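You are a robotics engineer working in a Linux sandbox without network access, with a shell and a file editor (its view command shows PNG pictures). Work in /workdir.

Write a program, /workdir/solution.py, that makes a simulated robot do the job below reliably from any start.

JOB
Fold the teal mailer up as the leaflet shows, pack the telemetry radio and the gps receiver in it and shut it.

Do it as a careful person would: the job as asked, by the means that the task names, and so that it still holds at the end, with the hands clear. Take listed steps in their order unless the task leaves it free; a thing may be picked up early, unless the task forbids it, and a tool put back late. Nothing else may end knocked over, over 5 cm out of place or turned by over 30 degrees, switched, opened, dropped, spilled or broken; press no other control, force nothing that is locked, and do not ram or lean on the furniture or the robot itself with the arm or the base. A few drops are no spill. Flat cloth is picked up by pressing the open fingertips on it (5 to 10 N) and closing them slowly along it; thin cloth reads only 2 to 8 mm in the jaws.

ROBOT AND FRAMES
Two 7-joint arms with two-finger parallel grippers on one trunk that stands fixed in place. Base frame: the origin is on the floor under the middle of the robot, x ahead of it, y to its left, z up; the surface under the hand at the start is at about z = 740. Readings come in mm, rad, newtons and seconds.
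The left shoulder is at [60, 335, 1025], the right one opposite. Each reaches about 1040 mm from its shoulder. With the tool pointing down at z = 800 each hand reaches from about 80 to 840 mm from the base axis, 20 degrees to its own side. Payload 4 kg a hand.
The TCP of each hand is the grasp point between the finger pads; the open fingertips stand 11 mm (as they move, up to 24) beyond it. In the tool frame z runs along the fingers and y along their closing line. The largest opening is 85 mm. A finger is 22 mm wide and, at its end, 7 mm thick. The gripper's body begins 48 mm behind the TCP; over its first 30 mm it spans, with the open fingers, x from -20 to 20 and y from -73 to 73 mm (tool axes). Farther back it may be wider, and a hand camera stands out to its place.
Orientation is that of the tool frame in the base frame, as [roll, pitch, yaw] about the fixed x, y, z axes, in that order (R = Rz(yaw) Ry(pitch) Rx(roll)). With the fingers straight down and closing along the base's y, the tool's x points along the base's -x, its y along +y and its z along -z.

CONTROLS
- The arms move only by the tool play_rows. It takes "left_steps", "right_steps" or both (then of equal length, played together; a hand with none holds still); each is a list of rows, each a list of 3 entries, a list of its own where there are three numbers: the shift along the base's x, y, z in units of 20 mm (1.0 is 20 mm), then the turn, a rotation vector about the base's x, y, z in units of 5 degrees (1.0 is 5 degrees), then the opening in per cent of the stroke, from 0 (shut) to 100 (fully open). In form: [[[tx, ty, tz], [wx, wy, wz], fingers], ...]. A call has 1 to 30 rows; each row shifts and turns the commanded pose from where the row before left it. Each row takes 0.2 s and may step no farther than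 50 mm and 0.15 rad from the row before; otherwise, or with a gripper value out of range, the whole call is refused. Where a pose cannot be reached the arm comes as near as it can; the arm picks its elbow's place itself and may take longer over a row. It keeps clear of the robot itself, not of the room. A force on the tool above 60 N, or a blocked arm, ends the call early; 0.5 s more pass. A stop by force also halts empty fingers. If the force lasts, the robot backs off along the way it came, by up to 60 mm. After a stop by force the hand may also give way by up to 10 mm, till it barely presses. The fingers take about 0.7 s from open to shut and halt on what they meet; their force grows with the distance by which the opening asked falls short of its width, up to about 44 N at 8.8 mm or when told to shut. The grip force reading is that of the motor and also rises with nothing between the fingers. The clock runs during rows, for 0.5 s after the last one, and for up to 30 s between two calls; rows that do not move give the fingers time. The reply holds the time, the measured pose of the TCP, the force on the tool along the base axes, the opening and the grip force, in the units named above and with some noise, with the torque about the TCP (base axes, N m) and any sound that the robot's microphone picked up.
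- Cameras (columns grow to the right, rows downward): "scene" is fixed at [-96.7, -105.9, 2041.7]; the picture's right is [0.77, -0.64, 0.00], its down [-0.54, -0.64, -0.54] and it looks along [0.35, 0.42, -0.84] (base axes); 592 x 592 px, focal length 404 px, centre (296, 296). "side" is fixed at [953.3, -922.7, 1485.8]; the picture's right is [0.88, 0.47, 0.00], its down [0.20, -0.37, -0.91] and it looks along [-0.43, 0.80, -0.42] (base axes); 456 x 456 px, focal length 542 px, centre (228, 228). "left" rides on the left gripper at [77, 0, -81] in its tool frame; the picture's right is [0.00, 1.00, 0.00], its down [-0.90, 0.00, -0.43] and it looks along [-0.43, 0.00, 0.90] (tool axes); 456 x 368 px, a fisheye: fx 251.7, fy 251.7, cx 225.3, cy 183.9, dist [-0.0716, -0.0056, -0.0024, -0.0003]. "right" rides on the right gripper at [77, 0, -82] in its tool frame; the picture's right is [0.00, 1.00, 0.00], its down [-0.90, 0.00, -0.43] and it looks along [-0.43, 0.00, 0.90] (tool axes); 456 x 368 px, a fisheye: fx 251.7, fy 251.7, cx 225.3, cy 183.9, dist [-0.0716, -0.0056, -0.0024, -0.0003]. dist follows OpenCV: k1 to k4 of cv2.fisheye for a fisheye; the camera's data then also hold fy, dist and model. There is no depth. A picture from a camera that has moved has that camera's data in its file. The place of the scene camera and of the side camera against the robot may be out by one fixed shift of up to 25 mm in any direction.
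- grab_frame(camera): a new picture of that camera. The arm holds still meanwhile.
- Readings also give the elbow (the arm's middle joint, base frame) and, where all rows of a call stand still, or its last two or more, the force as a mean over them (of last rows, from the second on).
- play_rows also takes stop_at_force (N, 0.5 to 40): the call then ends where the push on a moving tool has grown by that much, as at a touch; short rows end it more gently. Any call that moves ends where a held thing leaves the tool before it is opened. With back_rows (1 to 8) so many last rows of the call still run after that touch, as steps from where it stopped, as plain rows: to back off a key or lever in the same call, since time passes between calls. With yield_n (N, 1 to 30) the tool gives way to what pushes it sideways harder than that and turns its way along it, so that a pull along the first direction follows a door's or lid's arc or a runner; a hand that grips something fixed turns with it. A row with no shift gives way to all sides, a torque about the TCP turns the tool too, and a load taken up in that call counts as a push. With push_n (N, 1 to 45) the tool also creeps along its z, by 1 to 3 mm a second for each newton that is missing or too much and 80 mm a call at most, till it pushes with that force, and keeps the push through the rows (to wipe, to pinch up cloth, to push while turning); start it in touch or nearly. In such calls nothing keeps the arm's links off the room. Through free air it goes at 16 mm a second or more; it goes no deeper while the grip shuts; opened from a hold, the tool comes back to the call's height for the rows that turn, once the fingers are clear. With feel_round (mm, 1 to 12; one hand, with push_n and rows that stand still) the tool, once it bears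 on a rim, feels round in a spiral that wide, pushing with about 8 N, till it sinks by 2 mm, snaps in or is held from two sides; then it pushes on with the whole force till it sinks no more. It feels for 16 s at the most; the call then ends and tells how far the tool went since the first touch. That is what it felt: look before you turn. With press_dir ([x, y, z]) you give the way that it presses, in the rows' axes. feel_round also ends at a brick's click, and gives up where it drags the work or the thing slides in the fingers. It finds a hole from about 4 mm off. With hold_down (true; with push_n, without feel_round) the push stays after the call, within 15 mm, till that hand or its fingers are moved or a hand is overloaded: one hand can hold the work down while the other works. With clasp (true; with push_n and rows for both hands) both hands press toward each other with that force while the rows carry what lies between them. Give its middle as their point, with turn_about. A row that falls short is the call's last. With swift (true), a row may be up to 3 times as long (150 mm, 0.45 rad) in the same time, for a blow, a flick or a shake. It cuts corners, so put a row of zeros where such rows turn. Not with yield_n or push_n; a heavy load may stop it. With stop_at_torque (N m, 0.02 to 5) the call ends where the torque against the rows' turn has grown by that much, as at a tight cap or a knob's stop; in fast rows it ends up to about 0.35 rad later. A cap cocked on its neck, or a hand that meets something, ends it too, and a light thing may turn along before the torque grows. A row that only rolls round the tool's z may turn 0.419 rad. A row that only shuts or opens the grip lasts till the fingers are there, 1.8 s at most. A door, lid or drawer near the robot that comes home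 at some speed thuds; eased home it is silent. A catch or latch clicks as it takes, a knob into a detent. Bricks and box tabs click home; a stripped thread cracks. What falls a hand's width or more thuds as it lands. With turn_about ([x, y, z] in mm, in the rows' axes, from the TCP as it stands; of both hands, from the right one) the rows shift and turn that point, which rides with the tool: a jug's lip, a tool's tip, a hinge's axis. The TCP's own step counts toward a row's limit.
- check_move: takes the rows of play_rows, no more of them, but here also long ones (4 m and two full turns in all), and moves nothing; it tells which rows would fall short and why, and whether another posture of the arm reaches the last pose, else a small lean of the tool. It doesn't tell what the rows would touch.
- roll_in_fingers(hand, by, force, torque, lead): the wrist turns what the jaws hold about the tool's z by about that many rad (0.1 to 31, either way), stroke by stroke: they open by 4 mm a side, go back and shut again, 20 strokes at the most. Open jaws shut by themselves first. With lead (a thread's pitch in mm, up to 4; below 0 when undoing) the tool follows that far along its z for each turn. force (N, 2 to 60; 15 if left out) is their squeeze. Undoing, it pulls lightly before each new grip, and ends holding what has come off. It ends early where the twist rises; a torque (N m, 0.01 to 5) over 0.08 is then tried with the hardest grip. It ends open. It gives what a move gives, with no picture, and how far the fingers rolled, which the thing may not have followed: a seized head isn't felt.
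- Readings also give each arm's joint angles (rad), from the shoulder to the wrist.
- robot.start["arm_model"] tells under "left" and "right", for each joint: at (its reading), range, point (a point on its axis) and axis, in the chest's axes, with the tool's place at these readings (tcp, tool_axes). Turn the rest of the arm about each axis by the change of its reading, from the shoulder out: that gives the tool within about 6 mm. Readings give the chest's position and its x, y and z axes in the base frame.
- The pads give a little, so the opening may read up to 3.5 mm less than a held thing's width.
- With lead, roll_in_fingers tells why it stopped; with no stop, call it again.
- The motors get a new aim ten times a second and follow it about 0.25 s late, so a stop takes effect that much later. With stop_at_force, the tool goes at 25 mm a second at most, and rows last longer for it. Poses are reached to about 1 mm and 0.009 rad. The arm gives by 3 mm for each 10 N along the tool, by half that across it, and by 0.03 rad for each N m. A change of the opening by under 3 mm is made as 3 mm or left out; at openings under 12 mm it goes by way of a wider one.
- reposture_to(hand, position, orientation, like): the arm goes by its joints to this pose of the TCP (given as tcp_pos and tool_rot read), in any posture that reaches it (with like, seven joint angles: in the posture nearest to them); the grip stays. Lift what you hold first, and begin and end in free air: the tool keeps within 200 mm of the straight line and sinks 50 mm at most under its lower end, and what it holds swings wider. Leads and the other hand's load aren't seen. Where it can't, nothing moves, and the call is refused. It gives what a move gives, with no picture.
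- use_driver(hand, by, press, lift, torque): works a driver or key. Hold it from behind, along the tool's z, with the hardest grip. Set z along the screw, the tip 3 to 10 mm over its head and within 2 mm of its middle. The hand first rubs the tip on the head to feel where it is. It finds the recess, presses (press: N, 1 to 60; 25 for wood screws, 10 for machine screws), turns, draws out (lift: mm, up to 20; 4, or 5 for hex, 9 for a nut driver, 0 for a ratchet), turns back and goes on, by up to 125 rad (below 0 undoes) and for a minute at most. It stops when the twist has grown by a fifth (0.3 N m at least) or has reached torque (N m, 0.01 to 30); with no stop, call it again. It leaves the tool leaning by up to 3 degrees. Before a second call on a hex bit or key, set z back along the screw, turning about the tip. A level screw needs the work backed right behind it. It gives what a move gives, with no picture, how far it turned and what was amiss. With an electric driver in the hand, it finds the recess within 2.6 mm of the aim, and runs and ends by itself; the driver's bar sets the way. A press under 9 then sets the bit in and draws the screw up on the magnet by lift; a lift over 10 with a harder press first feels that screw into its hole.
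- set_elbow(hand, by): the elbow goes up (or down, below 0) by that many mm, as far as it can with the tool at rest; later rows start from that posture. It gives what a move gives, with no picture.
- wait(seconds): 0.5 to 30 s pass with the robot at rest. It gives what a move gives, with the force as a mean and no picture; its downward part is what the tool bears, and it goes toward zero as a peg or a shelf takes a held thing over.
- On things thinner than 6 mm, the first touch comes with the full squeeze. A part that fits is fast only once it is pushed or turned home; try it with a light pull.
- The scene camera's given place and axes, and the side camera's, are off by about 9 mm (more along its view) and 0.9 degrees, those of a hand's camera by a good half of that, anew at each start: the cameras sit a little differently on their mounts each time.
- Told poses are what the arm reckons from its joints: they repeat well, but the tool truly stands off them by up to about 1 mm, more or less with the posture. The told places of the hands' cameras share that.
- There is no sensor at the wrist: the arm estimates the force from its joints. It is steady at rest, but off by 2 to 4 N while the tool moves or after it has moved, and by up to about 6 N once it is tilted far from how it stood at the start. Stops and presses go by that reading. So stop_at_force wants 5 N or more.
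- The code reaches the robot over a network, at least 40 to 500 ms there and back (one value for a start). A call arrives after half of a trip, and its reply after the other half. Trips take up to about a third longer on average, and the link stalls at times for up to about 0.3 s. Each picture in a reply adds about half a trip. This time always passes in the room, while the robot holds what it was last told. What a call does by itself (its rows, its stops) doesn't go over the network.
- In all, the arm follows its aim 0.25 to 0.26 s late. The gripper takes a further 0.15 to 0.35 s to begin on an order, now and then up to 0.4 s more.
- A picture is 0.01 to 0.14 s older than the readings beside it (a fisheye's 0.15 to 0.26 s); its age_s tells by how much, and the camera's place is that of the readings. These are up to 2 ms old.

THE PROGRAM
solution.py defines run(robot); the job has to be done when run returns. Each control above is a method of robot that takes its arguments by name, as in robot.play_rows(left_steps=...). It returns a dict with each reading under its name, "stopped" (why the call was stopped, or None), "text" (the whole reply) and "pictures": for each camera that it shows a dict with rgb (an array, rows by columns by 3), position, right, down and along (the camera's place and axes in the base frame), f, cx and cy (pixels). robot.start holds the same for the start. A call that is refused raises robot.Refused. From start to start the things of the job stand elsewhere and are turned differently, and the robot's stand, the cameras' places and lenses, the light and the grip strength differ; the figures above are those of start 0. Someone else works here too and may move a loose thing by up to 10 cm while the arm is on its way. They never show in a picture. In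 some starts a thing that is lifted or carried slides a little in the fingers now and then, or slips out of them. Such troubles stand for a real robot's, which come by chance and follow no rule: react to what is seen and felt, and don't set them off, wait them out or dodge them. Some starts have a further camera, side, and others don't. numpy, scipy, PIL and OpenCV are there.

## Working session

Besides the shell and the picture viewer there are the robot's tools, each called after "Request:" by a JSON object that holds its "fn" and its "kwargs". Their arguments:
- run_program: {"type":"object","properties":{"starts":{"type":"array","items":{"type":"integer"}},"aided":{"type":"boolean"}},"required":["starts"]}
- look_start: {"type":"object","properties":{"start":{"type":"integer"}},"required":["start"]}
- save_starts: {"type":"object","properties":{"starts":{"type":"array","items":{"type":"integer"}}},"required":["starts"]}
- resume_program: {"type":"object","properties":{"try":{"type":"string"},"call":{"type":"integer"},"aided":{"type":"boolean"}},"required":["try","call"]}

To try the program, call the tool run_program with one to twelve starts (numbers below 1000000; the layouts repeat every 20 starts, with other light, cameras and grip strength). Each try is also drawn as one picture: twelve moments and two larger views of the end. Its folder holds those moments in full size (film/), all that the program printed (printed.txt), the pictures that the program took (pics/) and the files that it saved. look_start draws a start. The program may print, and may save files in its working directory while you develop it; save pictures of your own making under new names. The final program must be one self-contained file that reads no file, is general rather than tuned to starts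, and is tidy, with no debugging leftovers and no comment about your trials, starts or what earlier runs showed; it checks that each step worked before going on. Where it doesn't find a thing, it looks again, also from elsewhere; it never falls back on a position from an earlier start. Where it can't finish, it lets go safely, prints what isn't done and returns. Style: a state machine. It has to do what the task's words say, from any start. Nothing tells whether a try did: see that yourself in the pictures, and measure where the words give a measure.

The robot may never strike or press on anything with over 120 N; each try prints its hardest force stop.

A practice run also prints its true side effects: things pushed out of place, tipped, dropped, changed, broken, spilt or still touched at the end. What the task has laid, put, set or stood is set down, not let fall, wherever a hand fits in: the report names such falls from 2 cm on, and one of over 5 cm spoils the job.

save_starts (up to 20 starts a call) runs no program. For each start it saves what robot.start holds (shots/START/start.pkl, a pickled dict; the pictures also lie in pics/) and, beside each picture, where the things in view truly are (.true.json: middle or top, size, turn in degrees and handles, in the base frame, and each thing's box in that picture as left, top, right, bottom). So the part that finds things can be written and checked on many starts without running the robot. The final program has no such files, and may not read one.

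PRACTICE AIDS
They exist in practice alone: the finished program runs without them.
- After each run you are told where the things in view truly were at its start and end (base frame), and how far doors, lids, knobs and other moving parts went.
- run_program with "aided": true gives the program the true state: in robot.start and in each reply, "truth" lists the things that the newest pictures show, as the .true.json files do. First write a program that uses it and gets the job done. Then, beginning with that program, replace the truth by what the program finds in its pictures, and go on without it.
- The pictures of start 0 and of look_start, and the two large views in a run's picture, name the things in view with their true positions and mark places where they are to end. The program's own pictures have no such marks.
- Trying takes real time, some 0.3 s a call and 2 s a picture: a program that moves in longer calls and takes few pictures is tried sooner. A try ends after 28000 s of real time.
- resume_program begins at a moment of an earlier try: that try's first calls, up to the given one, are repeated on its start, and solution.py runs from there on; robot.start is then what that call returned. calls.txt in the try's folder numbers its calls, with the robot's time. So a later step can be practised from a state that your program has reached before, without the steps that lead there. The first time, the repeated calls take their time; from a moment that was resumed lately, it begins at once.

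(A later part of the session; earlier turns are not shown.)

Request:
{"fn": "run_program", "kwargs": {"starts": [2,3,4,5,6,9,10,11,12,13], "aided": true}}

```text
start 2: the program ran to its end; ended at 693 s after 370 calls; force stops 0; side effects: none; picture: runs/044_start2/film.png
truly, at the start (base frame, mm): teal mailer middle [584.0, 25.0, 741.0], turned -62.0 degrees; telemetry radio middle [368.0, 195.0, 748.0], turned -73.0 degrees; teal mailer inside top [587.0, 27.0, 743.0], turned -62.0 degrees; gps receiver middle [807.0, -212.0, 748.0], turned 103.0 degrees; teal mailer left inner wall middle [497.0, 186.0, 741.0], turned to 0.0 degrees (shut 90.0, open 0.0); teal mailer left wall top middle [512.0, 158.0, 741.0], turned to 0.0 degrees (shut 90.0, open 0.0); teal mailer left outer wall middle [527.0, 129.0, 741.0], turned to -0.0 degrees (shut 90.0, open 0.0); teal mailer left back ear middle [604.0, 160.0, 741.0], turned to 0.0 degrees (shut 90.0, open 0.0); teal mailer left front ear middle [460.0, 82.0, 741.0], turned to -0.0 degrees (shut 90.0, open 0.0); teal mailer left lid wing middle [683.0, 191.0, 741.0], turned to 0.0 degrees (shut 90.0, open 0.0); teal mailer back wall middle [657.0, 65.0, 741.0], turned to -0.0 degrees (shut 90.0, open 0.0); teal mailer front wall middle [510.0, -15.0, 741.0], turned to 0.0 degrees (shut 90.0, open 0.0); teal mailer lid middle [729.0, 104.0, 741.0], turned to -0.0 degrees (shut 90.0, open 0.0); teal mailer right front ear middle [563.0, -110.0, 741.0], turned to -0.0 degrees (shut 90.0, open 0.0); leaflet middle [821.0, 349.0, 873.0], turned -42.0 degrees; teal mailer tuck flap middle [798.0, 141.0, 741.0], turned to -0.0 degrees (shut 90.0, open 0.0)
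truly, at the end (base frame, mm): teal mailer middle [497.0, 90.0, 741.0], turned -81.0 degrees; telemetry radio middle [455.0, 239.0, 748.0], turned -138.0 degrees; teal mailer inside top [501.0, 91.0, 743.0], turned -81.0 degrees; gps receiver middle [807.0, -212.0, 748.0], turned 103.0 degrees; teal mailer left lid wing middle [537.0, 196.0, 853.0], turned to 0.1 degrees (shut 90.0, open 0.0); teal mailer tuck flap middle [543.0, 97.0, 930.0], turned to 19.3 degrees (shut 90.0, open 0.0); teal mailer left wall top middle [484.0, 174.0, 801.0], turned to 86.2 degrees (shut 90.0, open 0.0); teal mailer lid middle [551.0, 98.0, 853.0], turned to 0.5 degrees (shut 90.0, open 0.0); teal mailer left outer wall middle [484.0, 178.0, 771.0], turned to 89.5 degrees (shut 90.0, open 0.0); teal mailer left inner wall middle [485.0, 171.0, 772.0], turned to 93.1 degrees (shut 90.0, open 0.0); teal mailer left front ear middle [454.0, 170.0, 770.0], turned to 89.5 degrees (shut 90.0, open 0.0); teal mailer left back ear middle [514.0, 179.0, 770.0], turned to 89.5 degrees (shut 90.0, open 0.0); teal mailer front wall middle [443.0, 82.0, 771.0], turned to 89.2 degrees (shut 90.0, open 0.0); teal mailer back wall middle [551.0, 98.0, 771.0], turned to 89.1 degrees (shut 90.0, open 0.0); teal mailer right lid wing middle [569.0, 1.0, 853.0], turned to -7.4 degrees (shut 90.0, open 0.0); teal mailer right wall top middle [510.0, 6.0, 801.0], turned to 89.6 degrees (shut 90.0, open 0.0)
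truly, parts that move: teal mailer left inner wall turns from 90 (shut) to 0 (open) degrees: 0 at the start, 0 to 128 on the way, 93.1 at the end; teal mailer left wall top turns from 90 (shut) to 0 (open) degrees: 0 at the start, 0 to 90.1 on the way, 86.2 at the end; teal mailer left outer wall turns from 90 (shut) to 0 (open) degrees: -0 at the start, -0 to 91.5 on the way, 89.5 at the end; teal mailer left back ear turns from 90 (shut) to 0 (open) degrees: 0 at the start, -17.7 to 161.8 on the way, 89.5 at the end; teal mailer left front ear turns from 90 (shut) to 0 (open) degrees: -0 at the start, -18.1 to 170.8 on the way, 89.5 at the end; teal mailer left lid wing turns from 90 (shut) to 0 (open) degrees: 0 at the start, 0 to 0.1 on the way, 0.1 at the end; teal mailer back wall turns from 90 (shut) to 0 (open) degrees: -0 at the start, -0 to 144.2 on the way, 89.1 at the end; teal mailer front wall turns from 90 (shut) to 0 (open) degrees: 0 at the start, 0 to 142.9 on the way, 89.2 at the end
pack telemetry radio: the telemetry radio has slipped out of the fingers
Not done: "survey" keeps failing, so the mailer is left unfinished.

start 3: the program ran to its end; ended at 944 s after 402 calls; force stops 0; side effects: none; picture: runs/044_start3/film.png
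truly, at the start (base frame, mm): teal mailer middle [414.0, -33.0, 741.0], turned -112.0 degrees; telemetry radio middle [481.0, 231.0, 748.0], turned -25.0 degrees; teal mailer inside top [418.0, -34.0, 743.0], turned -112.0 degrees; gps receiver middle [515.0, -328.0, 748.0], turned -179.0 degrees; teal mailer right lid wing middle [532.0, -186.0, 741.0], turned to 0.0 degrees (shut 90.0, open 0.0); teal mailer right back ear middle [450.0, -164.0, 741.0], turned to 0.0 degrees (shut 90.0, open 0.0); teal mailer right inner wall middle [346.0, -203.0, 741.0], turned to 0.0 degrees (shut 90.0, open 0.0); teal mailer right wall top middle [358.0, -173.0, 741.0], turned to 0.0 degrees (shut 90.0, open 0.0); teal mailer right outer wall middle [370.0, -142.0, 741.0], turned to -0.0 degrees (shut 90.0, open 0.0); teal mailer left inner wall middle [482.0, 137.0, 741.0], turned to 0.0 degrees (shut 90.0, open 0.0); teal mailer left wall top middle [470.0, 107.0, 741.0], turned to 0.0 degrees (shut 90.0, open 0.0); teal mailer lid middle [568.0, -94.0, 741.0], turned to -0.0 degrees (shut 90.0, open 0.0); teal mailer left outer wall middle [458.0, 77.0, 741.0], turned to -0.0 degrees (shut 90.0, open 0.0); teal mailer left front ear middle [378.0, 99.0, 741.0], turned to -0.0 degrees (shut 90.0, open 0.0); teal mailer tuck flap middle [640.0, -123.0, 741.0], turned to -0.0 degrees (shut 90.0, open 0.0); teal mailer back wall middle [492.0, -64.0, 741.0], turned to -0.0 degrees (shut 90.0, open 0.0)
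truly, at the end (base frame, mm): teal mailer middle [490.0, 3.0, 741.0], turned -91.0 degrees; teal mailer inside top [494.0, 3.0, 743.0], turned -91.0 degrees; gps receiver middle [506.0, -22.0, 751.0], turned -170.0 degrees; teal mailer right wall top middle [489.0, -82.0, 800.0], turned to 91.6 degrees (shut 90.0, open 0.0); teal mailer left wall top middle [491.0, 89.0, 801.0], turned to 88.4 degrees (shut 90.0, open 0.0); teal mailer right outer wall middle [489.0, -85.0, 771.0], turned to 89.5 degrees (shut 90.0, open 0.0); teal mailer left outer wall middle [491.0, 92.0, 771.0], turned to 89.5 degrees (shut 90.0, open 0.0); teal mailer right back ear middle [519.0, -82.0, 769.0], turned to 89.5 degrees (shut 90.0, open 0.0); teal mailer left back ear middle [521.0, 88.0, 769.0], turned to 89.5 degrees (shut 90.0, open 0.0); teal mailer left lid wing middle [492.0, 76.0, 777.0], turned to 101.1 degrees (shut 90.0, open 0.0); teal mailer right lid wing middle [490.0, -69.0, 777.0], turned to 103.3 degrees (shut 90.0, open 0.0); teal mailer left inner wall middle [491.0, 85.0, 772.0], turned to 90.9 degrees (shut 90.0, open 0.0); teal mailer right inner wall middle [489.0, -78.0, 771.0], turned to 87.7 degrees (shut 90.0, open 0.0); teal mailer right front ear middle [458.0, -81.0, 770.0], turned to 89.5 degrees (shut 90.0, open 0.0); teal mailer left front ear middle [461.0, 89.0, 770.0], turned to 89.8 degrees (shut 90.0, open 0.0); teal mailer lid middle [491.0, 3.0, 798.0], turned to 91.5 degrees (shut 90.0, open 0.0)
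truly, parts that move: teal mailer right lid wing turns from 90 (shut) to 0 (open) degrees: 0 at the start, -18.7 to 172 on the way, 103.3 at the end; teal mailer right back ear turns from 90 (shut) to 0 (open) degrees: 0 at the start, -15.8 to 165.8 on the way, 89.5 at the end; teal mailer right inner wall turns from 90 (shut) to 0 (open) degrees: 0 at the start, 0 to 136.2 on the way, 87.7 at the end; teal mailer right wall top turns from 90 (shut) to 0 (open) degrees: 0 at the start, 0 to 92.8 on the way, 91.6 at the end; teal mailer right outer wall turns from 90 (shut) to 0 (open) degrees: -0 at the start, -0 to 90.6 on the way, 89.5 at the end; teal mailer left inner wall turns from 90 (shut) to 0 (open) degrees: 0 at the start, 0 to 131.1 on the way, 90.9 at the end; teal mailer left wall top turns from 90 (shut) to 0 (open) degrees: 0 at the start, -0.1 to 92.4 on the way, 88.4 at the end; teal mailer lid turns from 90 (shut) to 0 (open) degrees: -0 at the start, -1.4 to 91.5 on the way, 91.5 at the end
The mailer is folded, packed and shut.

start 4: the program ran to its end; ended at 951 s after 421 calls; force stops 0; side effects: none; picture: runs/044_start4/film.png
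truly, at the start (base frame, mm): teal mailer middle [573.0, 41.0, 741.0], turned 25.0 degrees; telemetry radio middle [707.0, 335.0, 748.0], turned -61.0 degrees; teal mailer inside top [571.0, 45.0, 743.0], turned 25.0 degrees; gps receiver middle [646.0, -132.0, 748.0], turned -80.0 degrees; teal mailer left front ear middle [508.0, -79.0, 741.0], turned to -0.0 degrees (shut 90.0, open 0.0); teal mailer tuck flap middle [472.0, 263.0, 741.0], turned to -0.0 degrees (shut 90.0, open 0.0); teal mailer front wall middle [607.0, -35.0, 741.0], turned to 0.0 degrees (shut 90.0, open 0.0); teal mailer left wall top middle [435.0, -22.0, 741.0], turned to 0.0 degrees (shut 90.0, open 0.0); teal mailer left outer wall middle [465.0, -8.0, 741.0], turned to -0.0 degrees (shut 90.0, open 0.0); teal mailer left inner wall middle [406.0, -35.0, 741.0], turned to 0.0 degrees (shut 90.0, open 0.0); teal mailer right lid wing middle [593.0, 233.0, 741.0], turned to 0.0 degrees (shut 90.0, open 0.0); teal mailer lid middle [504.0, 191.0, 741.0], turned to -0.0 degrees (shut 90.0, open 0.0); teal mailer left back ear middle [440.0, 71.0, 741.0], turned to 0.0 degrees (shut 90.0, open 0.0); teal mailer left lid wing middle [414.0, 151.0, 741.0], turned to 0.0 degrees (shut 90.0, open 0.0); teal mailer right front ear middle [706.0, 11.0, 741.0], turned to -0.0 degrees (shut 90.0, open 0.0); teal mailer right back ear middle [637.0, 161.0, 741.0], turned to 0.0 degrees (shut 90.0, open 0.0)
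truly, at the end (base frame, mm): teal mailer middle [511.0, 5.0, 741.0], turned -95.0 degrees; telemetry radio middle [510.0, 23.0, 751.0], turned -151.0 degrees; teal mailer inside top [515.0, 4.0, 743.0], turned -95.0 degrees; gps receiver middle [525.0, -22.0, 751.0], turned -98.0 degrees; teal mailer left wall top middle [519.0, 90.0, 801.0], turned to 89.6 degrees (shut 90.0, open 0.0); teal mailer right wall top middle [503.0, -80.0, 800.0], turned to 90.6 degrees (shut 90.0, open 0.0); teal mailer left outer wall middle [519.0, 93.0, 771.0], turned to 89.5 degrees (shut 90.0, open 0.0); teal mailer right outer wall middle [503.0, -83.0, 771.0], turned to 89.5 degrees (shut 90.0, open 0.0); teal mailer left back ear middle [548.0, 87.0, 769.0], turned to 89.5 degrees (shut 90.0, open 0.0); teal mailer left lid wing middle [519.0, 77.0, 777.0], turned to 100.9 degrees (shut 90.0, open 0.0); teal mailer left inner wall middle [518.0, 86.0, 772.0], turned to 89.7 degrees (shut 90.0, open 0.0); teal mailer right back ear middle [533.0, -83.0, 769.0], turned to 89.5 degrees (shut 90.0, open 0.0); teal mailer right lid wing middle [505.0, -67.0, 777.0], turned to 103.3 degrees (shut 90.0, open 0.0); teal mailer right inner wall middle [503.0, -76.0, 771.0], turned to 88.7 degrees (shut 90.0, open 0.0); teal mailer left front ear middle [488.0, 92.0, 770.0], turned to 89.8 degrees (shut 90.0, open 0.0); teal mailer right front ear middle [473.0, -77.0, 770.0], turned to 89.6 degrees (shut 90.0, open 0.0)
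truly, parts that move: teal mailer left front ear turns from 90 (shut) to 0 (open) degrees: -0 at the start, -18.3 to 172 on the way, 89.8 at the end; teal mailer tuck flap turns from 90 (shut) to 0 (open) degrees: -0 at the start, -0 to 104.9 on the way, 88 at the end; teal mailer front wall turns from 90 (shut) to 0 (open) degrees: 0 at the start, -0.1 to 143 on the way, 89.4 at the end; teal mailer left wall top turns from 90 (shut) to 0 (open) degrees: 0 at the start, 0 to 93.7 on the way, 89.6 at the end; teal mailer left outer wall turns from 90 (shut) to 0 (open) degrees: -0 at the start, -0.1 to 91.3 on the way, 89.5 at the end; teal mailer left inner wall turns from 90 (shut) to 0 (open) degrees: 0 at the start, 0 to 131.8 on the way, 89.7 at the end; teal mailer right lid wing turns from 90 (shut) to 0 (open) degrees: 0 at the start, -18 to 172 on the way, 103.3 at the end; teal mailer lid turns from 90 (shut) to 0 (open) degrees: -0 at the start, -1.4 to 91.5 on the way, 91.5 at the end
pack gps receiver: the gps receiver has slipped out of the fingers
The mailer is folded, packed and shut.

start 5: the program ran to its end; ended at 910 s after 427 calls; force stops 0; side effects: none; picture: runs/044_start5/film.png
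truly, at the start (base frame, mm): teal mailer middle [502.0, 51.0, 741.0], turned -88.0 degrees; telemetry radio middle [673.0, 293.0, 748.0], turned 66.0 degrees; teal mailer inside top [506.0, 51.0, 743.0], turned -88.0 degrees; gps receiver middle [495.0, -283.0, 748.0], turned -111.0 degrees; teal mailer left inner wall middle [495.0, 234.0, 741.0], turned to 0.0 degrees (shut 90.0, open 0.0); teal mailer left wall top middle [496.0, 202.0, 741.0], turned to 0.0 degrees (shut 90.0, open 0.0); teal mailer left outer wall middle [498.0, 169.0, 741.0], turned to -0.0 degrees (shut 90.0, open 0.0); teal mailer left back ear middle [580.0, 163.0, 741.0], turned to 0.0 degrees (shut 90.0, open 0.0); teal mailer left front ear middle [416.0, 156.0, 741.0], turned to -0.0 degrees (shut 90.0, open 0.0); teal mailer left lid wing middle [664.0, 156.0, 741.0], turned to 0.0 degrees (shut 90.0, open 0.0); teal mailer right inner wall middle [509.0, -132.0, 741.0], turned to 0.0 degrees (shut 90.0, open 0.0); teal mailer back wall middle [586.0, 54.0, 741.0], turned to -0.0 degrees (shut 90.0, open 0.0); teal mailer front wall middle [419.0, 48.0, 741.0], turned to 0.0 degrees (shut 90.0, open 0.0); teal mailer right wall top middle [508.0, -100.0, 741.0], turned to 0.0 degrees (shut 90.0, open 0.0); teal mailer right outer wall middle [507.0, -67.0, 741.0], turned to -0.0 degrees (shut 90.0, open 0.0); teal mailer lid middle [668.0, 57.0, 741.0], turned to -0.0 degrees (shut 90.0, open 0.0)
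truly, at the end (base frame, mm): teal mailer middle [500.0, 8.0, 741.0], turned -94.0 degrees; telemetry radio middle [505.0, 37.0, 751.0], turned 31.0 degrees; teal mailer inside top [504.0, 8.0, 743.0], turned -94.0 degrees; gps receiver middle [513.0, -19.0, 751.0], turned -106.0 degrees; teal mailer left wall top middle [506.0, 93.0, 801.0], turned to 88.8 degrees (shut 90.0, open 0.0); teal mailer right wall top middle [494.0, -77.0, 800.0], turned to 91.6 degrees (shut 90.0, open 0.0); teal mailer left outer wall middle [506.0, 96.0, 771.0], turned to 89.5 degrees (shut 90.0, open 0.0); teal mailer right outer wall middle [494.0, -80.0, 771.0], turned to 89.5 degrees (shut 90.0, open 0.0); teal mailer left back ear middle [536.0, 91.0, 769.0], turned to 89.5 degrees (shut 90.0, open 0.0); teal mailer left lid wing middle [506.0, 81.0, 777.0], turned to 100.4 degrees (shut 90.0, open 0.0); teal mailer left inner wall middle [506.0, 89.0, 772.0], turned to 90.5 degrees (shut 90.0, open 0.0); teal mailer right back ear middle [524.0, -79.0, 769.0], turned to 89.5 degrees (shut 90.0, open 0.0); teal mailer right lid wing middle [496.0, -64.0, 777.0], turned to 103.3 degrees (shut 90.0, open 0.0); teal mailer right inner wall middle [495.0, -73.0, 771.0], turned to 87.7 degrees (shut 90.0, open 0.0); teal mailer left front ear middle [476.0, 95.0, 770.0], turned to 89.5 degrees (shut 90.0, open 0.0); teal mailer right front ear middle [464.0, -75.0, 770.0], turned to 89.5 degrees (shut 90.0, open 0.0)
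truly, parts that move: teal mailer left inner wall turns from 90 (shut) to 0 (open) degrees: 0 at the start, 0 to 132 on the way, 90.5 at the end; teal mailer left wall top turns from 90 (shut) to 0 (open) degrees: 0 at the start, 0 to 92.9 on the way, 88.8 at the end; teal mailer left outer wall turns from 90 (shut) to 0 (open) degrees: -0 at the start, -0.1 to 91.2 on the way, 89.5 at the end; teal mailer left back ear turns from 90 (shut) to 0 (open) degrees: 0 at the start, -17.1 to 162.2 on the way, 89.5 at the end; teal mailer left front ear turns from 90 (shut) to 0 (open) degrees: -0 at the start, -15.8 to 166 on the way, 89.5 at the end; teal mailer left lid wing turns from 90 (shut) to 0 (open) degrees: 0 at the start, 0 to 172 on the way, 100.4 at the end; teal mailer right inner wall turns from 90 (shut) to 0 (open) degrees: 0 at the start, 0 to 134.6 on the way, 87.7 at the end; teal mailer back wall turns from 90 (shut) to 0 (open) degrees: -0 at the start, -0 to 144 on the way, 91.1 at the end
The mailer is folded, packed and shut.

start 6: the program ran to its end; ended at 983 s after 443 calls; force stops 0; side effects: none; picture: runs/044_start6/film.png
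truly, at the start (base frame, mm): teal mailer middle [538.0, -125.0, 741.0], turned 57.0 degrees; telemetry radio middle [594.0, 179.0, 748.0], turned -71.0 degrees; teal mailer inside top [534.0, -122.0, 743.0], turned 57.0 degrees; gps receiver middle [558.0, -343.0, 748.0], turned -180.0 degrees; teal mailer left front ear middle [548.0, -260.0, 741.0], turned to -0.0 degrees (shut 90.0, open 0.0); teal mailer left inner wall middle [439.0, -278.0, 741.0], turned to 0.0 degrees (shut 90.0, open 0.0); teal mailer left wall top middle [456.0, -251.0, 741.0], turned to 0.0 degrees (shut 90.0, open 0.0); teal mailer left outer wall middle [474.0, -224.0, 741.0], turned to -0.0 degrees (shut 90.0, open 0.0); teal mailer front wall middle [608.0, -170.0, 741.0], turned to 0.0 degrees (shut 90.0, open 0.0); teal mailer left back ear middle [410.0, -171.0, 741.0], turned to 0.0 degrees (shut 90.0, open 0.0); teal mailer back wall middle [467.0, -79.0, 741.0], turned to -0.0 degrees (shut 90.0, open 0.0); teal mailer left lid wing middle [345.0, -117.0, 741.0], turned to 0.0 degrees (shut 90.0, open 0.0); teal mailer right front ear middle [666.0, -78.0, 741.0], turned to -0.0 degrees (shut 90.0, open 0.0); teal mailer right outer wall middle [602.0, -25.0, 741.0], turned to -0.0 degrees (shut 90.0, open 0.0); teal mailer lid middle [399.0, -35.0, 741.0], turned to -0.0 degrees (shut 90.0, open 0.0); teal mailer right back ear middle [528.0, 11.0, 741.0], turned to 0.0 degrees (shut 90.0, open 0.0)
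truly, at the end (base frame, mm): teal mailer middle [491.0, 5.0, 741.0], turned -95.0 degrees; telemetry radio middle [486.0, 23.0, 751.0], turned -149.0 degrees; teal mailer inside top [495.0, 5.0, 743.0], turned -95.0 degrees; gps receiver middle [503.0, -23.0, 751.0], turned -175.0 degrees; teal mailer left wall top middle [498.0, 90.0, 801.0], turned to 89.2 degrees (shut 90.0, open 0.0); teal mailer right wall top middle [484.0, -80.0, 800.0], turned to 90.6 degrees (shut 90.0, open 0.0); teal mailer left outer wall middle [498.0, 93.0, 771.0], turned to 89.5 degrees (shut 90.0, open 0.0); teal mailer right outer wall middle [484.0, -83.0, 771.0], turned to 89.5 degrees (shut 90.0, open 0.0); teal mailer left back ear middle [528.0, 87.0, 769.0], turned to 89.5 degrees (shut 90.0, open 0.0); teal mailer left lid wing middle [498.0, 78.0, 777.0], turned to 100.8 degrees (shut 90.0, open 0.0); teal mailer left inner wall middle [498.0, 86.0, 772.0], turned to 90.1 degrees (shut 90.0, open 0.0); teal mailer right back ear middle [514.0, -82.0, 769.0], turned to 89.5 degrees (shut 90.0, open 0.0); teal mailer right lid wing middle [486.0, -67.0, 777.0], turned to 103.3 degrees (shut 90.0, open 0.0); teal mailer right inner wall middle [485.0, -76.0, 771.0], turned to 88.7 degrees (shut 90.0, open 0.0); teal mailer left front ear middle [468.0, 92.0, 770.0], turned to 89.6 degrees (shut 90.0, open 0.0); teal mailer right front ear middle [454.0, -77.0, 770.0], turned to 89.5 degrees (shut 90.0, open 0.0)
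truly, parts that move: teal mailer left front ear turns from 90 (shut) to 0 (open) degrees: -0 at the start, -18.6 to 172 on the way, 89.6 at the end; teal mailer left inner wall turns from 90 (shut) to 0 (open) degrees: 0 at the start, 0 to 131.7 on the way, 90.1 at the end; teal mailer left wall top turns from 90 (shut) to 0 (open) degrees: 0 at the start, 0 to 93 on the way, 89.2 at the end; teal mailer left outer wall turns from 90 (shut) to 0 (open) degrees: -0 at the start, -0.2 to 91.3 on the way, 89.5 at the end; teal mailer front wall turns from 90 (shut) to 0 (open) degrees: 0 at the start, 0 to 143.1 on the way, 89.2 at the end; teal mailer left back ear turns from 90 (shut) to 0 (open) degrees: 0 at the start, -18.1 to 162.2 on the way, 89.5 at the end; teal mailer back wall turns from 90 (shut) to 0 (open) degrees: -0 at the start, -0 to 144.4 on the way, 91.2 at the end; teal mailer left lid wing turns from 90 (shut) to 0 (open) degrees: 0 at the start, 0 to 172 on the way, 100.8 at the end
The mailer is folded, packed and shut.

start 9: the program ran to its end; ended at 848 s after 371 calls; force stops 0; side effects: none; picture: runs/044_start9/film.png
truly, at the start (base frame, mm): teal mailer middle [493.0, 52.0, 741.0], turned -97.0 degrees; telemetry radio middle [593.0, 336.0, 748.0], turned -71.0 degrees; teal mailer inside top [497.0, 51.0, 743.0], turned -97.0 degrees; gps receiver middle [533.0, -284.0, 748.0], turned 85.0 degrees; teal mailer right wall top middle [476.0, -98.0, 741.0], turned to 0.0 degrees (shut 90.0, open 0.0); teal mailer right inner wall middle [472.0, -130.0, 741.0], turned to 0.0 degrees (shut 90.0, open 0.0); teal mailer right outer wall middle [479.0, -65.0, 741.0], turned to -0.0 degrees (shut 90.0,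 open 0.0); teal mailer right front ear middle [399.0, -47.0, 741.0], turned to -0.0 degrees (shut 90.0, open 0.0); teal mailer right back ear middle [562.0, -65.0, 741.0], turned to 0.0 degrees (shut 90.0, open 0.0); teal mailer left inner wall middle [514.0, 234.0, 741.0], turned to 0.0 degrees (shut 90.0, open 0.0); teal mailer left wall top middle [510.0, 202.0, 741.0], turned to 0.0 degrees (shut 90.0, open 0.0); teal mailer left outer wall middle [506.0, 169.0, 741.0], turned to -0.0 degrees (shut 90.0, open 0.0); teal mailer left front ear middle [424.0, 169.0, 741.0], turned to -0.0 degrees (shut 90.0, open 0.0); teal mailer front wall middle [410.0, 61.0, 741.0], turned to 0.0 degrees (shut 90.0, open 0.0); teal mailer back wall middle [576.0, 42.0, 741.0], turned to -0.0 degrees (shut 90.0, open 0.0); teal mailer left back ear middle [587.0, 150.0, 741.0], turned to 0.0 degrees (shut 90.0, open 0.0)
truly, at the end (base frame, mm): teal mailer middle [502.0, 7.0, 741.0], turned -96.0 degrees; telemetry radio middle [498.0, 25.0, 751.0], turned -151.0 degrees; teal mailer inside top [506.0, 6.0, 743.0], turned -96.0 degrees; gps receiver middle [516.0, -24.0, 751.0], turned 74.0 degrees; teal mailer left wall top middle [512.0, 91.0, 801.0], turned to 88.7 degrees (shut 90.0, open 0.0); teal mailer right wall top middle [493.0, -78.0, 800.0], turned to 91.9 degrees (shut 90.0, open 0.0); teal mailer left outer wall middle [512.0, 95.0, 771.0], turned to 89.5 degrees (shut 90.0, open 0.0); teal mailer right outer wall middle [492.0, -81.0, 771.0], turned to 89.5 degrees (shut 90.0, open 0.0); teal mailer left back ear middle [541.0, 88.0, 769.0], turned to 89.5 degrees (shut 90.0, open 0.0); teal mailer left lid wing middle [511.0, 79.0, 777.0], turned to 100.8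 degrees (shut 90.0, open 0.0); teal mailer right back ear middle [522.0, -81.0, 769.0], turned to 89.5 degrees (shut 90.0, open 0.0); teal mailer left inner wall middle [511.0, 88.0, 772.0], turned to 90.6 degrees (shut 90.0, open 0.0); teal mailer right lid wing middle [495.0, -65.0, 777.0], turned to 103.3 degrees (shut 90.0, open 0.0); teal mailer right inner wall middle [493.0, -74.0, 771.0], turned to 87.4 degrees (shut 90.0, open 0.0); teal mailer left front ear middle [481.0, 95.0, 770.0], turned to 89.7 degrees (shut 90.0, open 0.0); teal mailer right front ear middle [462.0, -75.0, 770.0], turned to 89.5 degrees (shut 90.0, open 0.0)
truly, parts that move: teal mailer right wall top turns from 90 (shut) to 0 (open) degrees: 0 at the start, 0 to 93.1 on the way, 91.9 at the end; teal mailer right inner wall turns from 90 (shut) to 0 (open) degrees: 0 at the start, 0 to 133.3 on the way, 87.4 at the end; teal mailer right outer wall turns from 90 (shut) to 0 (open) degrees: -0 at the start, -0 to 90.6 on the way, 89.5 at the end; teal mailer right front ear turns from 90 (shut) to 0 (open) degrees: -0 at the start, -14.2 to 166.4 on the way, 89.5 at the end; teal mailer right back ear turns from 90 (shut) to 0 (open) degrees: 0 at the start, -22 to 164.3 on the way, 89.5 at the end; teal mailer left inner wall turns from 90 (shut) to 0 (open) degrees: 0 at the start, 0 to 131 on the way, 90.6 at the end; teal mailer left wall top turns from 90 (shut) to 0 (open) degrees: 0 at the start, 0 to 92.8 on the way, 88.7 at the end; teal mailer left outer wall turns from 90 (shut) to 0 (open) degrees: -0 at the start, -0.1 to 91.4 on the way, 89.5 at the end
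The mailer is folded, packed and shut.

start 10: the program ran to its end; ended at 893 s after 407 calls; force stops 0; side effects: none; picture: runs/044_start10/film.png
truly, at the start (base frame, mm): teal mailer middle [403.0, 94.0, 741.0], turned 147.0 degrees; telemetry radio middle [481.0, 309.0, 748.0], turned -92.0 degrees; teal mailer inside top [401.0, 91.0, 743.0], turned 147.0 degrees; gps receiver middle [413.0, -278.0, 748.0], turned -87.0 degrees; teal mailer front wall middle [448.0, 164.0, 741.0], turned to 0.0 degrees (shut 90.0, open 0.0); teal mailer left back ear middle [451.0, -34.0, 741.0], turned to 0.0 degrees (shut 90.0, open 0.0); teal mailer left lid wing middle [397.0, -99.0, 741.0], turned to 0.0 degrees (shut 90.0, open 0.0); teal mailer right front ear middle [356.0, 222.0, 741.0], turned to -0.0 degrees (shut 90.0, open 0.0); teal mailer left front ear middle [539.0, 105.0, 741.0], turned to -0.0 degrees (shut 90.0, open 0.0); teal mailer left wall top middle [531.0, 13.0, 741.0], turned to 0.0 degrees (shut 90.0, open 0.0); teal mailer left outer wall middle [503.0, 31.0, 741.0], turned to -0.0 degrees (shut 90.0, open 0.0); teal mailer left inner wall middle [558.0, -5.0, 741.0], turned to 0.0 degrees (shut 90.0, open 0.0); teal mailer back wall middle [358.0, 24.0, 741.0], turned to -0.0 degrees (shut 90.0, open 0.0); teal mailer lid middle [314.0, -45.0, 741.0], turned to -0.0 degrees (shut 90.0, open 0.0); teal mailer tuck flap middle [272.0, -111.0, 741.0], turned to -0.0 degrees (shut 90.0, open 0.0); teal mailer right outer wall middle [304.0, 158.0, 741.0], turned to -0.0 degrees (shut 90.0, open 0.0)
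truly, at the end (base frame, mm): teal mailer middle [492.0, 6.0, 741.0], turned -93.0 degrees; telemetry radio middle [488.0, 26.0, 751.0], turned -149.0 degrees; teal mailer inside top [496.0, 6.0, 743.0], turned -93.0 degrees; gps receiver middle [506.0, -20.0, 751.0], turned -99.0 degrees; teal mailer left wall top middle [497.0, 91.0, 801.0], turned to 88.1 degrees (shut 90.0, open 0.0); teal mailer right wall top middle [488.0, -79.0, 800.0], turned to 92.1 degrees (shut 90.0, open 0.0); teal mailer left outer wall middle [497.0, 95.0, 771.0], turned to 89.5 degrees (shut 90.0, open 0.0); teal mailer right outer wall middle [488.0, -82.0, 771.0], turned to 89.5 degrees (shut 90.0, open 0.0); teal mailer left back ear middle [527.0, 90.0, 769.0], turned to 89.5 degrees (shut 90.0, open 0.0); teal mailer left lid wing middle [497.0, 79.0, 777.0], turned to 100.7 degrees (shut 90.0, open 0.0); teal mailer right back ear middle [517.0, -80.0, 769.0], turned to 89.5 degrees (shut 90.0, open 0.0); teal mailer left inner wall middle [497.0, 88.0, 772.0], turned to 91.2 degrees (shut 90.0, open 0.0); teal mailer right lid wing middle [489.0, -66.0, 777.0], turned to 103.3 degrees (shut 90.0, open 0.0); teal mailer right inner wall middle [488.0, -75.0, 771.0], turned to 87.2 degrees (shut 90.0, open 0.0); teal mailer left front ear middle [467.0, 93.0, 770.0], turned to 89.7 degrees (shut 90.0, open 0.0); teal mailer lid middle [493.0, 6.0, 798.0], turned to 91.3 degrees (shut 90.0, open 0.0)
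truly, parts that move: teal mailer front wall turns from 90 (shut) to 0 (open) degrees: 0 at the start, 0 to 142.7 on the way, 89.3 at the end; teal mailer left back ear turns from 90 (shut) to 0 (open) degrees: 0 at the start, -17.8 to 160.5 on the way, 89.5 at the end; teal mailer left lid wing turns from 90 (shut) to 0 (open) degrees: 0 at the start, 0 to 172 on the way, 100.7 at the end; teal mailer right front ear turns from 90 (shut) to 0 (open) degrees: -0 at the start, -17.5 to 163.8 on the way, 89.5 at the end; teal mailer left front ear turns from 90 (shut) to 0 (open) degrees: -0 at the start, -17.5 to 168.1 on the way, 89.7 at the end; teal mailer left wall top turns from 90 (shut) to 0 (open) degrees: 0 at the start, 0 to 92.2 on the way, 88.1 at the end; teal mailer left outer wall turns from 90 (shut) to 0 (open) degrees: -0 at the start, -0.1 to 91.2 on the way, 89.5 at the end; teal mailer left inner wall turns from 90 (shut) to 0 (open) degrees: 0 at the start, 0 to 130.6 on the way, 91.2 at the end
The mailer is folded, packed and shut.

start 11: the program ran to its end; ended at 991 s after 447 calls; force stops 0; side effects: none; picture: runs/044_start11/film.png
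truly, at the start (base frame, mm): teal mailer middle [532.0, -214.0, 741.0], turned -34.0 degrees; telemetry radio middle [455.0, 177.0, 748.0], turned 117.0 degrees; teal mailer inside top [534.0, -211.0, 743.0], turned -34.0 degrees; gps receiver middle [597.0, -456.0, 748.0], turned -39.0 degrees; teal mailer left lid wing middle [542.0, -21.0, 741.0], turned to 0.0 degrees (shut 90.0, open 0.0); teal mailer left back ear middle [487.0, -85.0, 741.0], turned to 0.0 degrees (shut 90.0, open 0.0); teal mailer left inner wall middle [380.0, -112.0, 741.0], turned to 0.0 degrees (shut 90.0, open 0.0); teal mailer left wall top middle [406.0, -130.0, 741.0], turned to 0.0 degrees (shut 90.0, open 0.0); teal mailer left outer wall middle [434.0, -148.0, 741.0], turned to -0.0 degrees (shut 90.0, open 0.0); teal mailer lid middle [624.0, -77.0, 741.0], turned to -0.0 degrees (shut 90.0, open 0.0); teal mailer tuck flap middle [667.0, -12.0, 741.0], turned to -0.0 degrees (shut 90.0, open 0.0); teal mailer back wall middle [578.0, -145.0, 741.0], turned to -0.0 degrees (shut 90.0, open 0.0); teal mailer front wall middle [486.0, -283.0, 741.0], turned to 0.0 degrees (shut 90.0, open 0.0); teal mailer right front ear middle [576.0, -343.0, 741.0], turned to -0.0 degrees (shut 90.0, open 0.0); teal mailer left front ear middle [396.0, -222.0, 741.0], turned to -0.0 degrees (shut 90.0, open 0.0); teal mailer right lid wing middle [706.0, -131.0, 741.0], turned to 0.0 degrees (shut 90.0, open 0.0)
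truly, at the end (base frame, mm): teal mailer middle [505.0, 36.0, 741.0], turned -87.0 degrees; telemetry radio middle [503.0, 64.0, 751.0], turned 39.0 degrees; gps receiver middle [516.0, 7.0, 751.0], turned -9.0 degrees; teal mailer left lid wing middle [498.0, 108.0, 814.0], turned to 100.6 degrees (shut 90.0, open 0.0); teal mailer left wall top middle [500.0, 121.0, 801.0], turned to 88.0 degrees (shut 90.0, open 0.0); teal mailer right lid wing middle [506.0, -37.0, 814.0], turned to 103.1 degrees (shut 90.0, open 0.0); teal mailer right wall top middle [509.0, -49.0, 800.0], turned to 90.5 degrees (shut 90.0, open 0.0); teal mailer left back ear middle [530.0, 122.0, 769.0], turned to 89.5 degrees (shut 90.0, open 0.0); teal mailer left outer wall middle [500.0, 124.0, 771.0], turned to 89.5 degrees (shut 90.0, open 0.0); teal mailer left inner wall middle [500.0, 117.0, 772.0], turned to 91.3 degrees (shut 90.0, open 0.0); teal mailer lid middle [515.0, 36.0, 831.0], turned to 53.3 degrees (shut 90.0, open 0.0); teal mailer right outer wall middle [509.0, -53.0, 771.0], turned to 89.5 degrees (shut 90.0, open 0.0); teal mailer left front ear middle [470.0, 119.0, 769.0], turned to 89.5 degrees (shut 90.0, open 0.0); teal mailer tuck flap middle [447.0, 33.0, 854.0], turned to 51.8 degrees (shut 90.0, open 0.0); teal mailer right back ear middle [538.0, -48.0, 769.0], turned to 89.8 degrees (shut 90.0, open 0.0); teal mailer right front ear middle [479.0, -51.0, 769.0], turned to 89.8 degrees (shut 90.0, open 0.0)
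truly, parts that move: teal mailer left lid wing turns from 90 (shut) to 0 (open) degrees: 0 at the start, 0 to 172 on the way, 100.6 at the end; teal mailer left back ear turns from 90 (shut) to 0 (open) degrees: 0 at the start, -18.6 to 163.6 on the way, 89.5 at the end; teal mailer left inner wall turns from 90 (shut) to 0 (open) degrees: 0 at the start, 0 to 131.6 on the way, 91.3 at the end; teal mailer left wall top turns from 90 (shut) to 0 (open) degrees: 0 at the start, 0 to 92.2 on the way, 88 at the end; teal mailer left outer wall turns from 90 (shut) to 0 (open) degrees: -0 at the start, -0.1 to 91.2 on the way, 89.5 at the end; teal mailer lid turns from 90 (shut) to 0 (open) degrees: -0 at the start, -0.2 to 86.3 on the way, 53.3 at the end; teal mailer tuck flap turns from 90 (shut) to 0 (open) degrees: -0 at the start, -0 to 88 on the way, 51.8 at the end; teal mailer back wall turns from 90 (shut) to 0 (open) degrees: -0 at the start, -0.1 to 144.6 on the way, 91.2 at the end
Not done: "shut lid" keeps failing, so the mailer is left unfinished.

start 12: the program ran to its end; ended at 891 s after 373 calls; force stops 0; side effects: none; picture: runs/044_start12/film.png
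truly, at the start (base frame, mm): teal mailer middle [429.0, 70.0, 741.0], turned -72.0 degrees; telemetry radio middle [549.0, 310.0, 748.0], turned 161.0 degrees; teal mailer inside top [433.0, 71.0, 743.0], turned -72.0 degrees; gps receiver middle [694.0, -42.0, 748.0], turned -33.0 degrees; teal mailer left lid wing middle [557.0, 214.0, 741.0], turned to 0.0 degrees (shut 90.0, open 0.0); teal mailer left back ear middle [475.0, 199.0, 741.0], turned to 0.0 degrees (shut 90.0, open 0.0); teal mailer left inner wall middle [374.0, 245.0, 741.0], turned to 0.0 degrees (shut 90.0, open 0.0); teal mailer left wall top middle [383.0, 214.0, 741.0], turned to 0.0 degrees (shut 90.0, open 0.0); teal mailer left outer wall middle [393.0, 182.0, 741.0], turned to -0.0 degrees (shut 90.0, open 0.0); teal mailer tuck flap middle [661.0, 144.0, 741.0], turned to -0.0 degrees (shut 90.0, open 0.0); teal mailer lid middle [587.0, 120.0, 741.0], turned to -0.0 degrees (shut 90.0, open 0.0); teal mailer back wall middle [509.0, 95.0, 741.0], turned to -0.0 degrees (shut 90.0, open 0.0)
truly, at the end (base frame, mm): teal mailer middle [502.0, 7.0, 741.0], turned -93.0 degrees; telemetry radio middle [509.0, 37.0, 751.0], turned 31.0 degrees; teal mailer inside top [506.0, 7.0, 743.0], turned -93.0 degrees; gps receiver middle [515.0, -20.0, 751.0], turned -36.0 degrees; teal mailer right wall top middle [498.0, -78.0, 800.0], turned to 91.9 degrees (shut 90.0, open 0.0); teal mailer left wall top middle [507.0, 92.0, 801.0], turned to 88.4 degrees (shut 90.0, open 0.0); teal mailer right outer wall middle [498.0, -82.0, 771.0], turned to 89.5 degrees (shut 90.0, open 0.0); teal mailer left outer wall middle [507.0, 95.0, 771.0], turned to 89.5 degrees (shut 90.0, open 0.0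); teal mailer right back ear middle [527.0, -80.0, 769.0], turned to 89.5 degrees (shut 90.0, open 0.0); teal mailer left back ear middle [537.0, 90.0, 769.0], turned to 89.5 degrees (shut 90.0, open 0.0); teal mailer right lid wing middle [499.0, -65.0, 777.0], turned to 103.3 degrees (shut 90.0, open 0.0); teal mailer right inner wall middle [498.0, -74.0, 771.0], turned to 87.4 degrees (shut 90.0, open 0.0); teal mailer left lid wing middle [507.0, 80.0, 777.0], turned to 100.8 degrees (shut 90.0, open 0.0); teal mailer left inner wall middle [507.0, 88.0, 772.0], turned to 90.9 degrees (shut 90.0, open 0.0); teal mailer right front ear middle [467.0, -76.0, 770.0], turned to 89.5 degrees (shut 90.0, open 0.0); teal mailer left front ear middle [476.0, 93.0, 770.0], turned to 89.7 degrees (shut 90.0, open 0.0)
truly, parts that move: teal mailer left lid wing turns from 90 (shut) to 0 (open) degrees: 0 at the start, 0 to 172 on the way, 100.8 at the end; teal mailer left back ear turns from 90 (shut) to 0 (open) degrees: 0 at the start, -16.7 to 161.4 on the way, 89.5 at the end; teal mailer left inner wall turns from 90 (shut) to 0 (open) degrees: 0 at the start, 0 to 133 on the way, 90.9 at the end; teal mailer left wall top turns from 90 (shut) to 0 (open) degrees: 0 at the start, 0 to 92.6 on the way, 88.4 at the end; teal mailer left outer wall turns from 90 (shut) to 0 (open) degrees: -0 at the start, -0.1 to 90.5 on the way, 89.5 at the end; teal mailer tuck flap turns from 90 (shut) to 0 (open) degrees: -0 at the start, -0 to 109.3 on the way, 88.1 at the end; teal mailer lid turns from 90 (shut) to 0 (open) degrees: -0 at the start, -0.7 to 91.4 on the way, 91.4 at the end; teal mailer back wall turns from 90 (shut) to 0 (open) degrees: -0 at the start, -0 to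 143.8 on the way, 91.1 at the end
The mailer is folded, packed and shut.

start 13: the program ran to its end; ended at 1283 s after 606 calls; force stops 0; side effects: none; picture: runs/044_start13/film.png
truly, at the start (base frame, mm): teal mailer middle [537.0, -39.0, 741.0], turned -115.0 degrees; telemetry radio middle [473.0, 221.0, 748.0], turned 11.0 degrees; teal mailer inside top [541.0, -41.0, 743.0], turned -115.0 degrees; gps receiver middle [551.0, -268.0, 748.0], turned -102.0 degrees; teal mailer right inner wall middle [460.0, -205.0, 741.0], turned to 0.0 degrees (shut 90.0, open 0.0); teal mailer right back ear middle [566.0, -173.0, 741.0], turned to 0.0 degrees (shut 90.0, open 0.0); teal mailer right wall top middle [474.0, -176.0, 741.0], turned to 0.0 degrees (shut 90.0, open 0.0); teal mailer right lid wing middle [646.0, -199.0, 741.0], turned to 0.0 degrees (shut 90.0, open 0.0); teal mailer right outer wall middle [488.0, -146.0, 741.0], turned to -0.0 degrees (shut 90.0, open 0.0); teal mailer left front ear middle [509.0, 94.0, 741.0], turned to -0.0 degrees (shut 90.0, open 0.0); teal mailer front wall middle [462.0, -4.0, 741.0], turned to 0.0 degrees (shut 90.0, open 0.0); teal mailer left outer wall middle [587.0, 67.0, 741.0], turned to -0.0 degrees (shut 90.0, open 0.0); teal mailer left wall top middle [601.0, 97.0, 741.0], turned to 0.0 degrees (shut 90.0, open 0.0); teal mailer right front ear middle [417.0, -103.0, 741.0], turned to -0.0 degrees (shut 90.0, open 0.0); teal mailer left inner wall middle [615.0, 127.0, 741.0], turned to 0.0 degrees (shut 90.0, open 0.0); teal mailer back wall middle [613.0, -75.0, 741.0], turned to -0.0 degrees (shut 90.0, open 0.0)
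truly, at the end (base frame, mm): teal mailer middle [645.0, -4.0, 741.0], turned -90.0 degrees; telemetry radio middle [640.0, 33.0, 751.0], turned 39.0 degrees; teal mailer inside top [649.0, -4.0, 743.0], turned -90.0 degrees; gps receiver middle [632.0, -38.0, 751.0], turned -85.0 degrees; teal mailer right lid wing middle [645.0, -76.0, 816.0], turned to 103.2 degrees (shut 90.0, open 0.0); teal mailer left lid wing middle [645.0, 69.0, 815.0], turned to 100.5 degrees (shut 90.0, open 0.0); teal mailer tuck flap middle [591.0, -4.0, 855.0], turned to 55.5 degrees (shut 90.0, open 0.0); teal mailer right wall top middle [645.0, -90.0, 801.0], turned to 90.3 degrees (shut 90.0, open 0.0); teal mailer left wall top middle [645.0, 81.0, 801.0], turned to 88.0 degrees (shut 90.0, open 0.0); teal mailer right front ear middle [615.0, -89.0, 769.0], turned to 89.5 degrees (shut 90.0, open 0.0); teal mailer left front ear middle [615.0, 81.0, 769.0], turned to 89.9 degrees (shut 90.0, open 0.0); teal mailer right outer wall middle [645.0, -93.0, 771.0], turned to 89.5 degrees (shut 90.0, open 0.0); teal mailer right inner wall middle [645.0, -86.0, 771.0], turned to 89.1 degrees (shut 90.0, open 0.0); teal mailer left outer wall middle [645.0, 84.0, 771.0], turned to 89.5 degrees (shut 90.0, open 0.0); teal mailer left inner wall middle [645.0, 77.0, 772.0], turned to 91.3 degrees (shut 90.0, open 0.0); teal mailer lid middle [658.0, -4.0, 832.0], turned to 53.3 degrees (shut 90.0, open 0.0)
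truly, parts that move: teal mailer right inner wall turns from 90 (shut) to 0 (open) degrees: 0 at the start, 0 to 135.9 on the way, 89.1 at the end; teal mailer right back ear turns from 90 (shut) to 0 (open) degrees: 0 at the start, -16.7 to 166.5 on the way, 89.5 at the end; teal mailer right wall top turns from 90 (shut) to 0 (open) degrees: 0 at the start, 0 to 91.8 on the way, 90.3 at the end; teal mailer right lid wing turns from 90 (shut) to 0 (open) degrees: 0 at the start, -19.9 to 172 on the way, 103.2 at the end; teal mailer right outer wall turns from 90 (shut) to 0 (open) degrees: -0 at the start, -0 to 90.6 on the way, 89.5 at the end; teal mailer left front ear turns from 90 (shut) to 0 (open) degrees: -0 at the start, -14.4 to 172 on the way, 89.9 at the end; teal mailer front wall turns from 90 (shut) to 0 (open) degrees: 0 at the start, 0 to 141.8 on the way, 90.4 at the end; teal mailer left outer wall turns from 90 (shut) to 0 (open) degrees: -0 at the start, -0.1 to 91.2 on the way, 89.5 at the end
Not done: "slide" keeps failing, so the mailer is left unfinished.
```

```bash
cd /workdir; ./summ2 044; cat ll lf
```

```text
== 044_start10:  7 slide;
final 892s B=91 F=89 LBE=89 LFE=89 LI=91 LID=91 LO=89 LT=88 LW=100 RBE=89 RFE=89 RI=87 RO=89 RT=92 RW=103 T=88
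== 044_start11:  6 shut lid; 4 slide;
final 990s B=91 F=90 LBE=89 LFE=89 LI=91 LID=53 LO=89 LT=88 LW=100 RBE=89 RFE=89 RI=88 RO=89 RT=90 RW=103 T=51
== 044_start12:  3 slide;
final 890s B=91 F=89 LBE=89 LFE=89 LI=90 LID=91 LO=89 LT=88 LW=100 RBE=89 RFE=89 RI=87 RO=89 RT=91 RW=103 T=88
== 044_start13:  2 shut lid; 25 slide;
final 1282s B=91 F=90 LBE=89 LFE=89 LI=91 LID=53 LO=89 LT=88 LW=100 RBE=89 RFE=89 RI=89 RO=89 RT=90 RW=103 T=55
== 044_start2:  4 slide; 8 survey;
    #288 l(-160,-9,73) F(0,2,2) w22.3  stopped in row 14 (left hand): the held thing left the tool
  TROUBLE Trouble('the telemetry radio has slipped out of the fingers')
final 693s B=89 F=89 LBE=89 LFE=89 LI=93 LID=0 LO=89 LT=86 LW=0 RBE=89 RFE=89 RI=89 RO=89 RT=89 RW=-7 T=19
== 044_start3:  2 park telemetry radio; 5 slide;
final 943s B=91 F=89 LBE=89 LFE=89 LI=90 LID=91 LO=89 LT=88 LW=101 RBE=89 RFE=89 RI=87 RO=89 RT=91 RW=103 T=88
== 044_start4:  2 pack gps receiver; 6 slide;
    #316 r(261,88,25) F(2,1,-1) w41.6  stopped in row 7 (right hand): the held thing left the tool
  TROUBLE Trouble('the gps receiver has slipped out of the fingers')
final 950s B=91 F=89 LBE=89 LFE=89 LI=89 LID=91 LO=89 LT=89 LW=100 RBE=89 RFE=89 RI=88 RO=89 RT=90 RW=103 T=88
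== 044_start5:  4 bend front; 4 slide;
final 909s B=91 F=89 LBE=89 LFE=89 LI=90 LID=91 LO=89 LT=88 LW=100 RBE=89 RFE=89 RI=87 RO=89 RT=91 RW=103 T=88
== 044_start6:  2 park telemetry radio; 9 slide;
final 982s B=91 F=89 LBE=89 LFE=89 LI=90 LID=91 LO=89 LT=89 LW=100 RBE=89 RFE=89 RI=88 RO=89 RT=90 RW=103 T=88
== 044_start9:  2 bend front; 3 slide;
final 846s B=91 F=89 LBE=89 LFE=89 LI=90 LID=91 LO=89 LT=88 LW=100 RBE=89 RFE=89 RI=87 RO=89 RT=91 RW=103 T=88
#!/bin/bash
cut -c1-${2:-200} $(ls -d /workdir/runs/* | tail -${1:-1} | head -1)/log.txt
#!/bin/bash
# lf run from_pattern to_pattern [cols]
sed -n "/$2/,/$3/p" /workdir/runs/$1*/log.txt | cut -c1-${4:-150}
```

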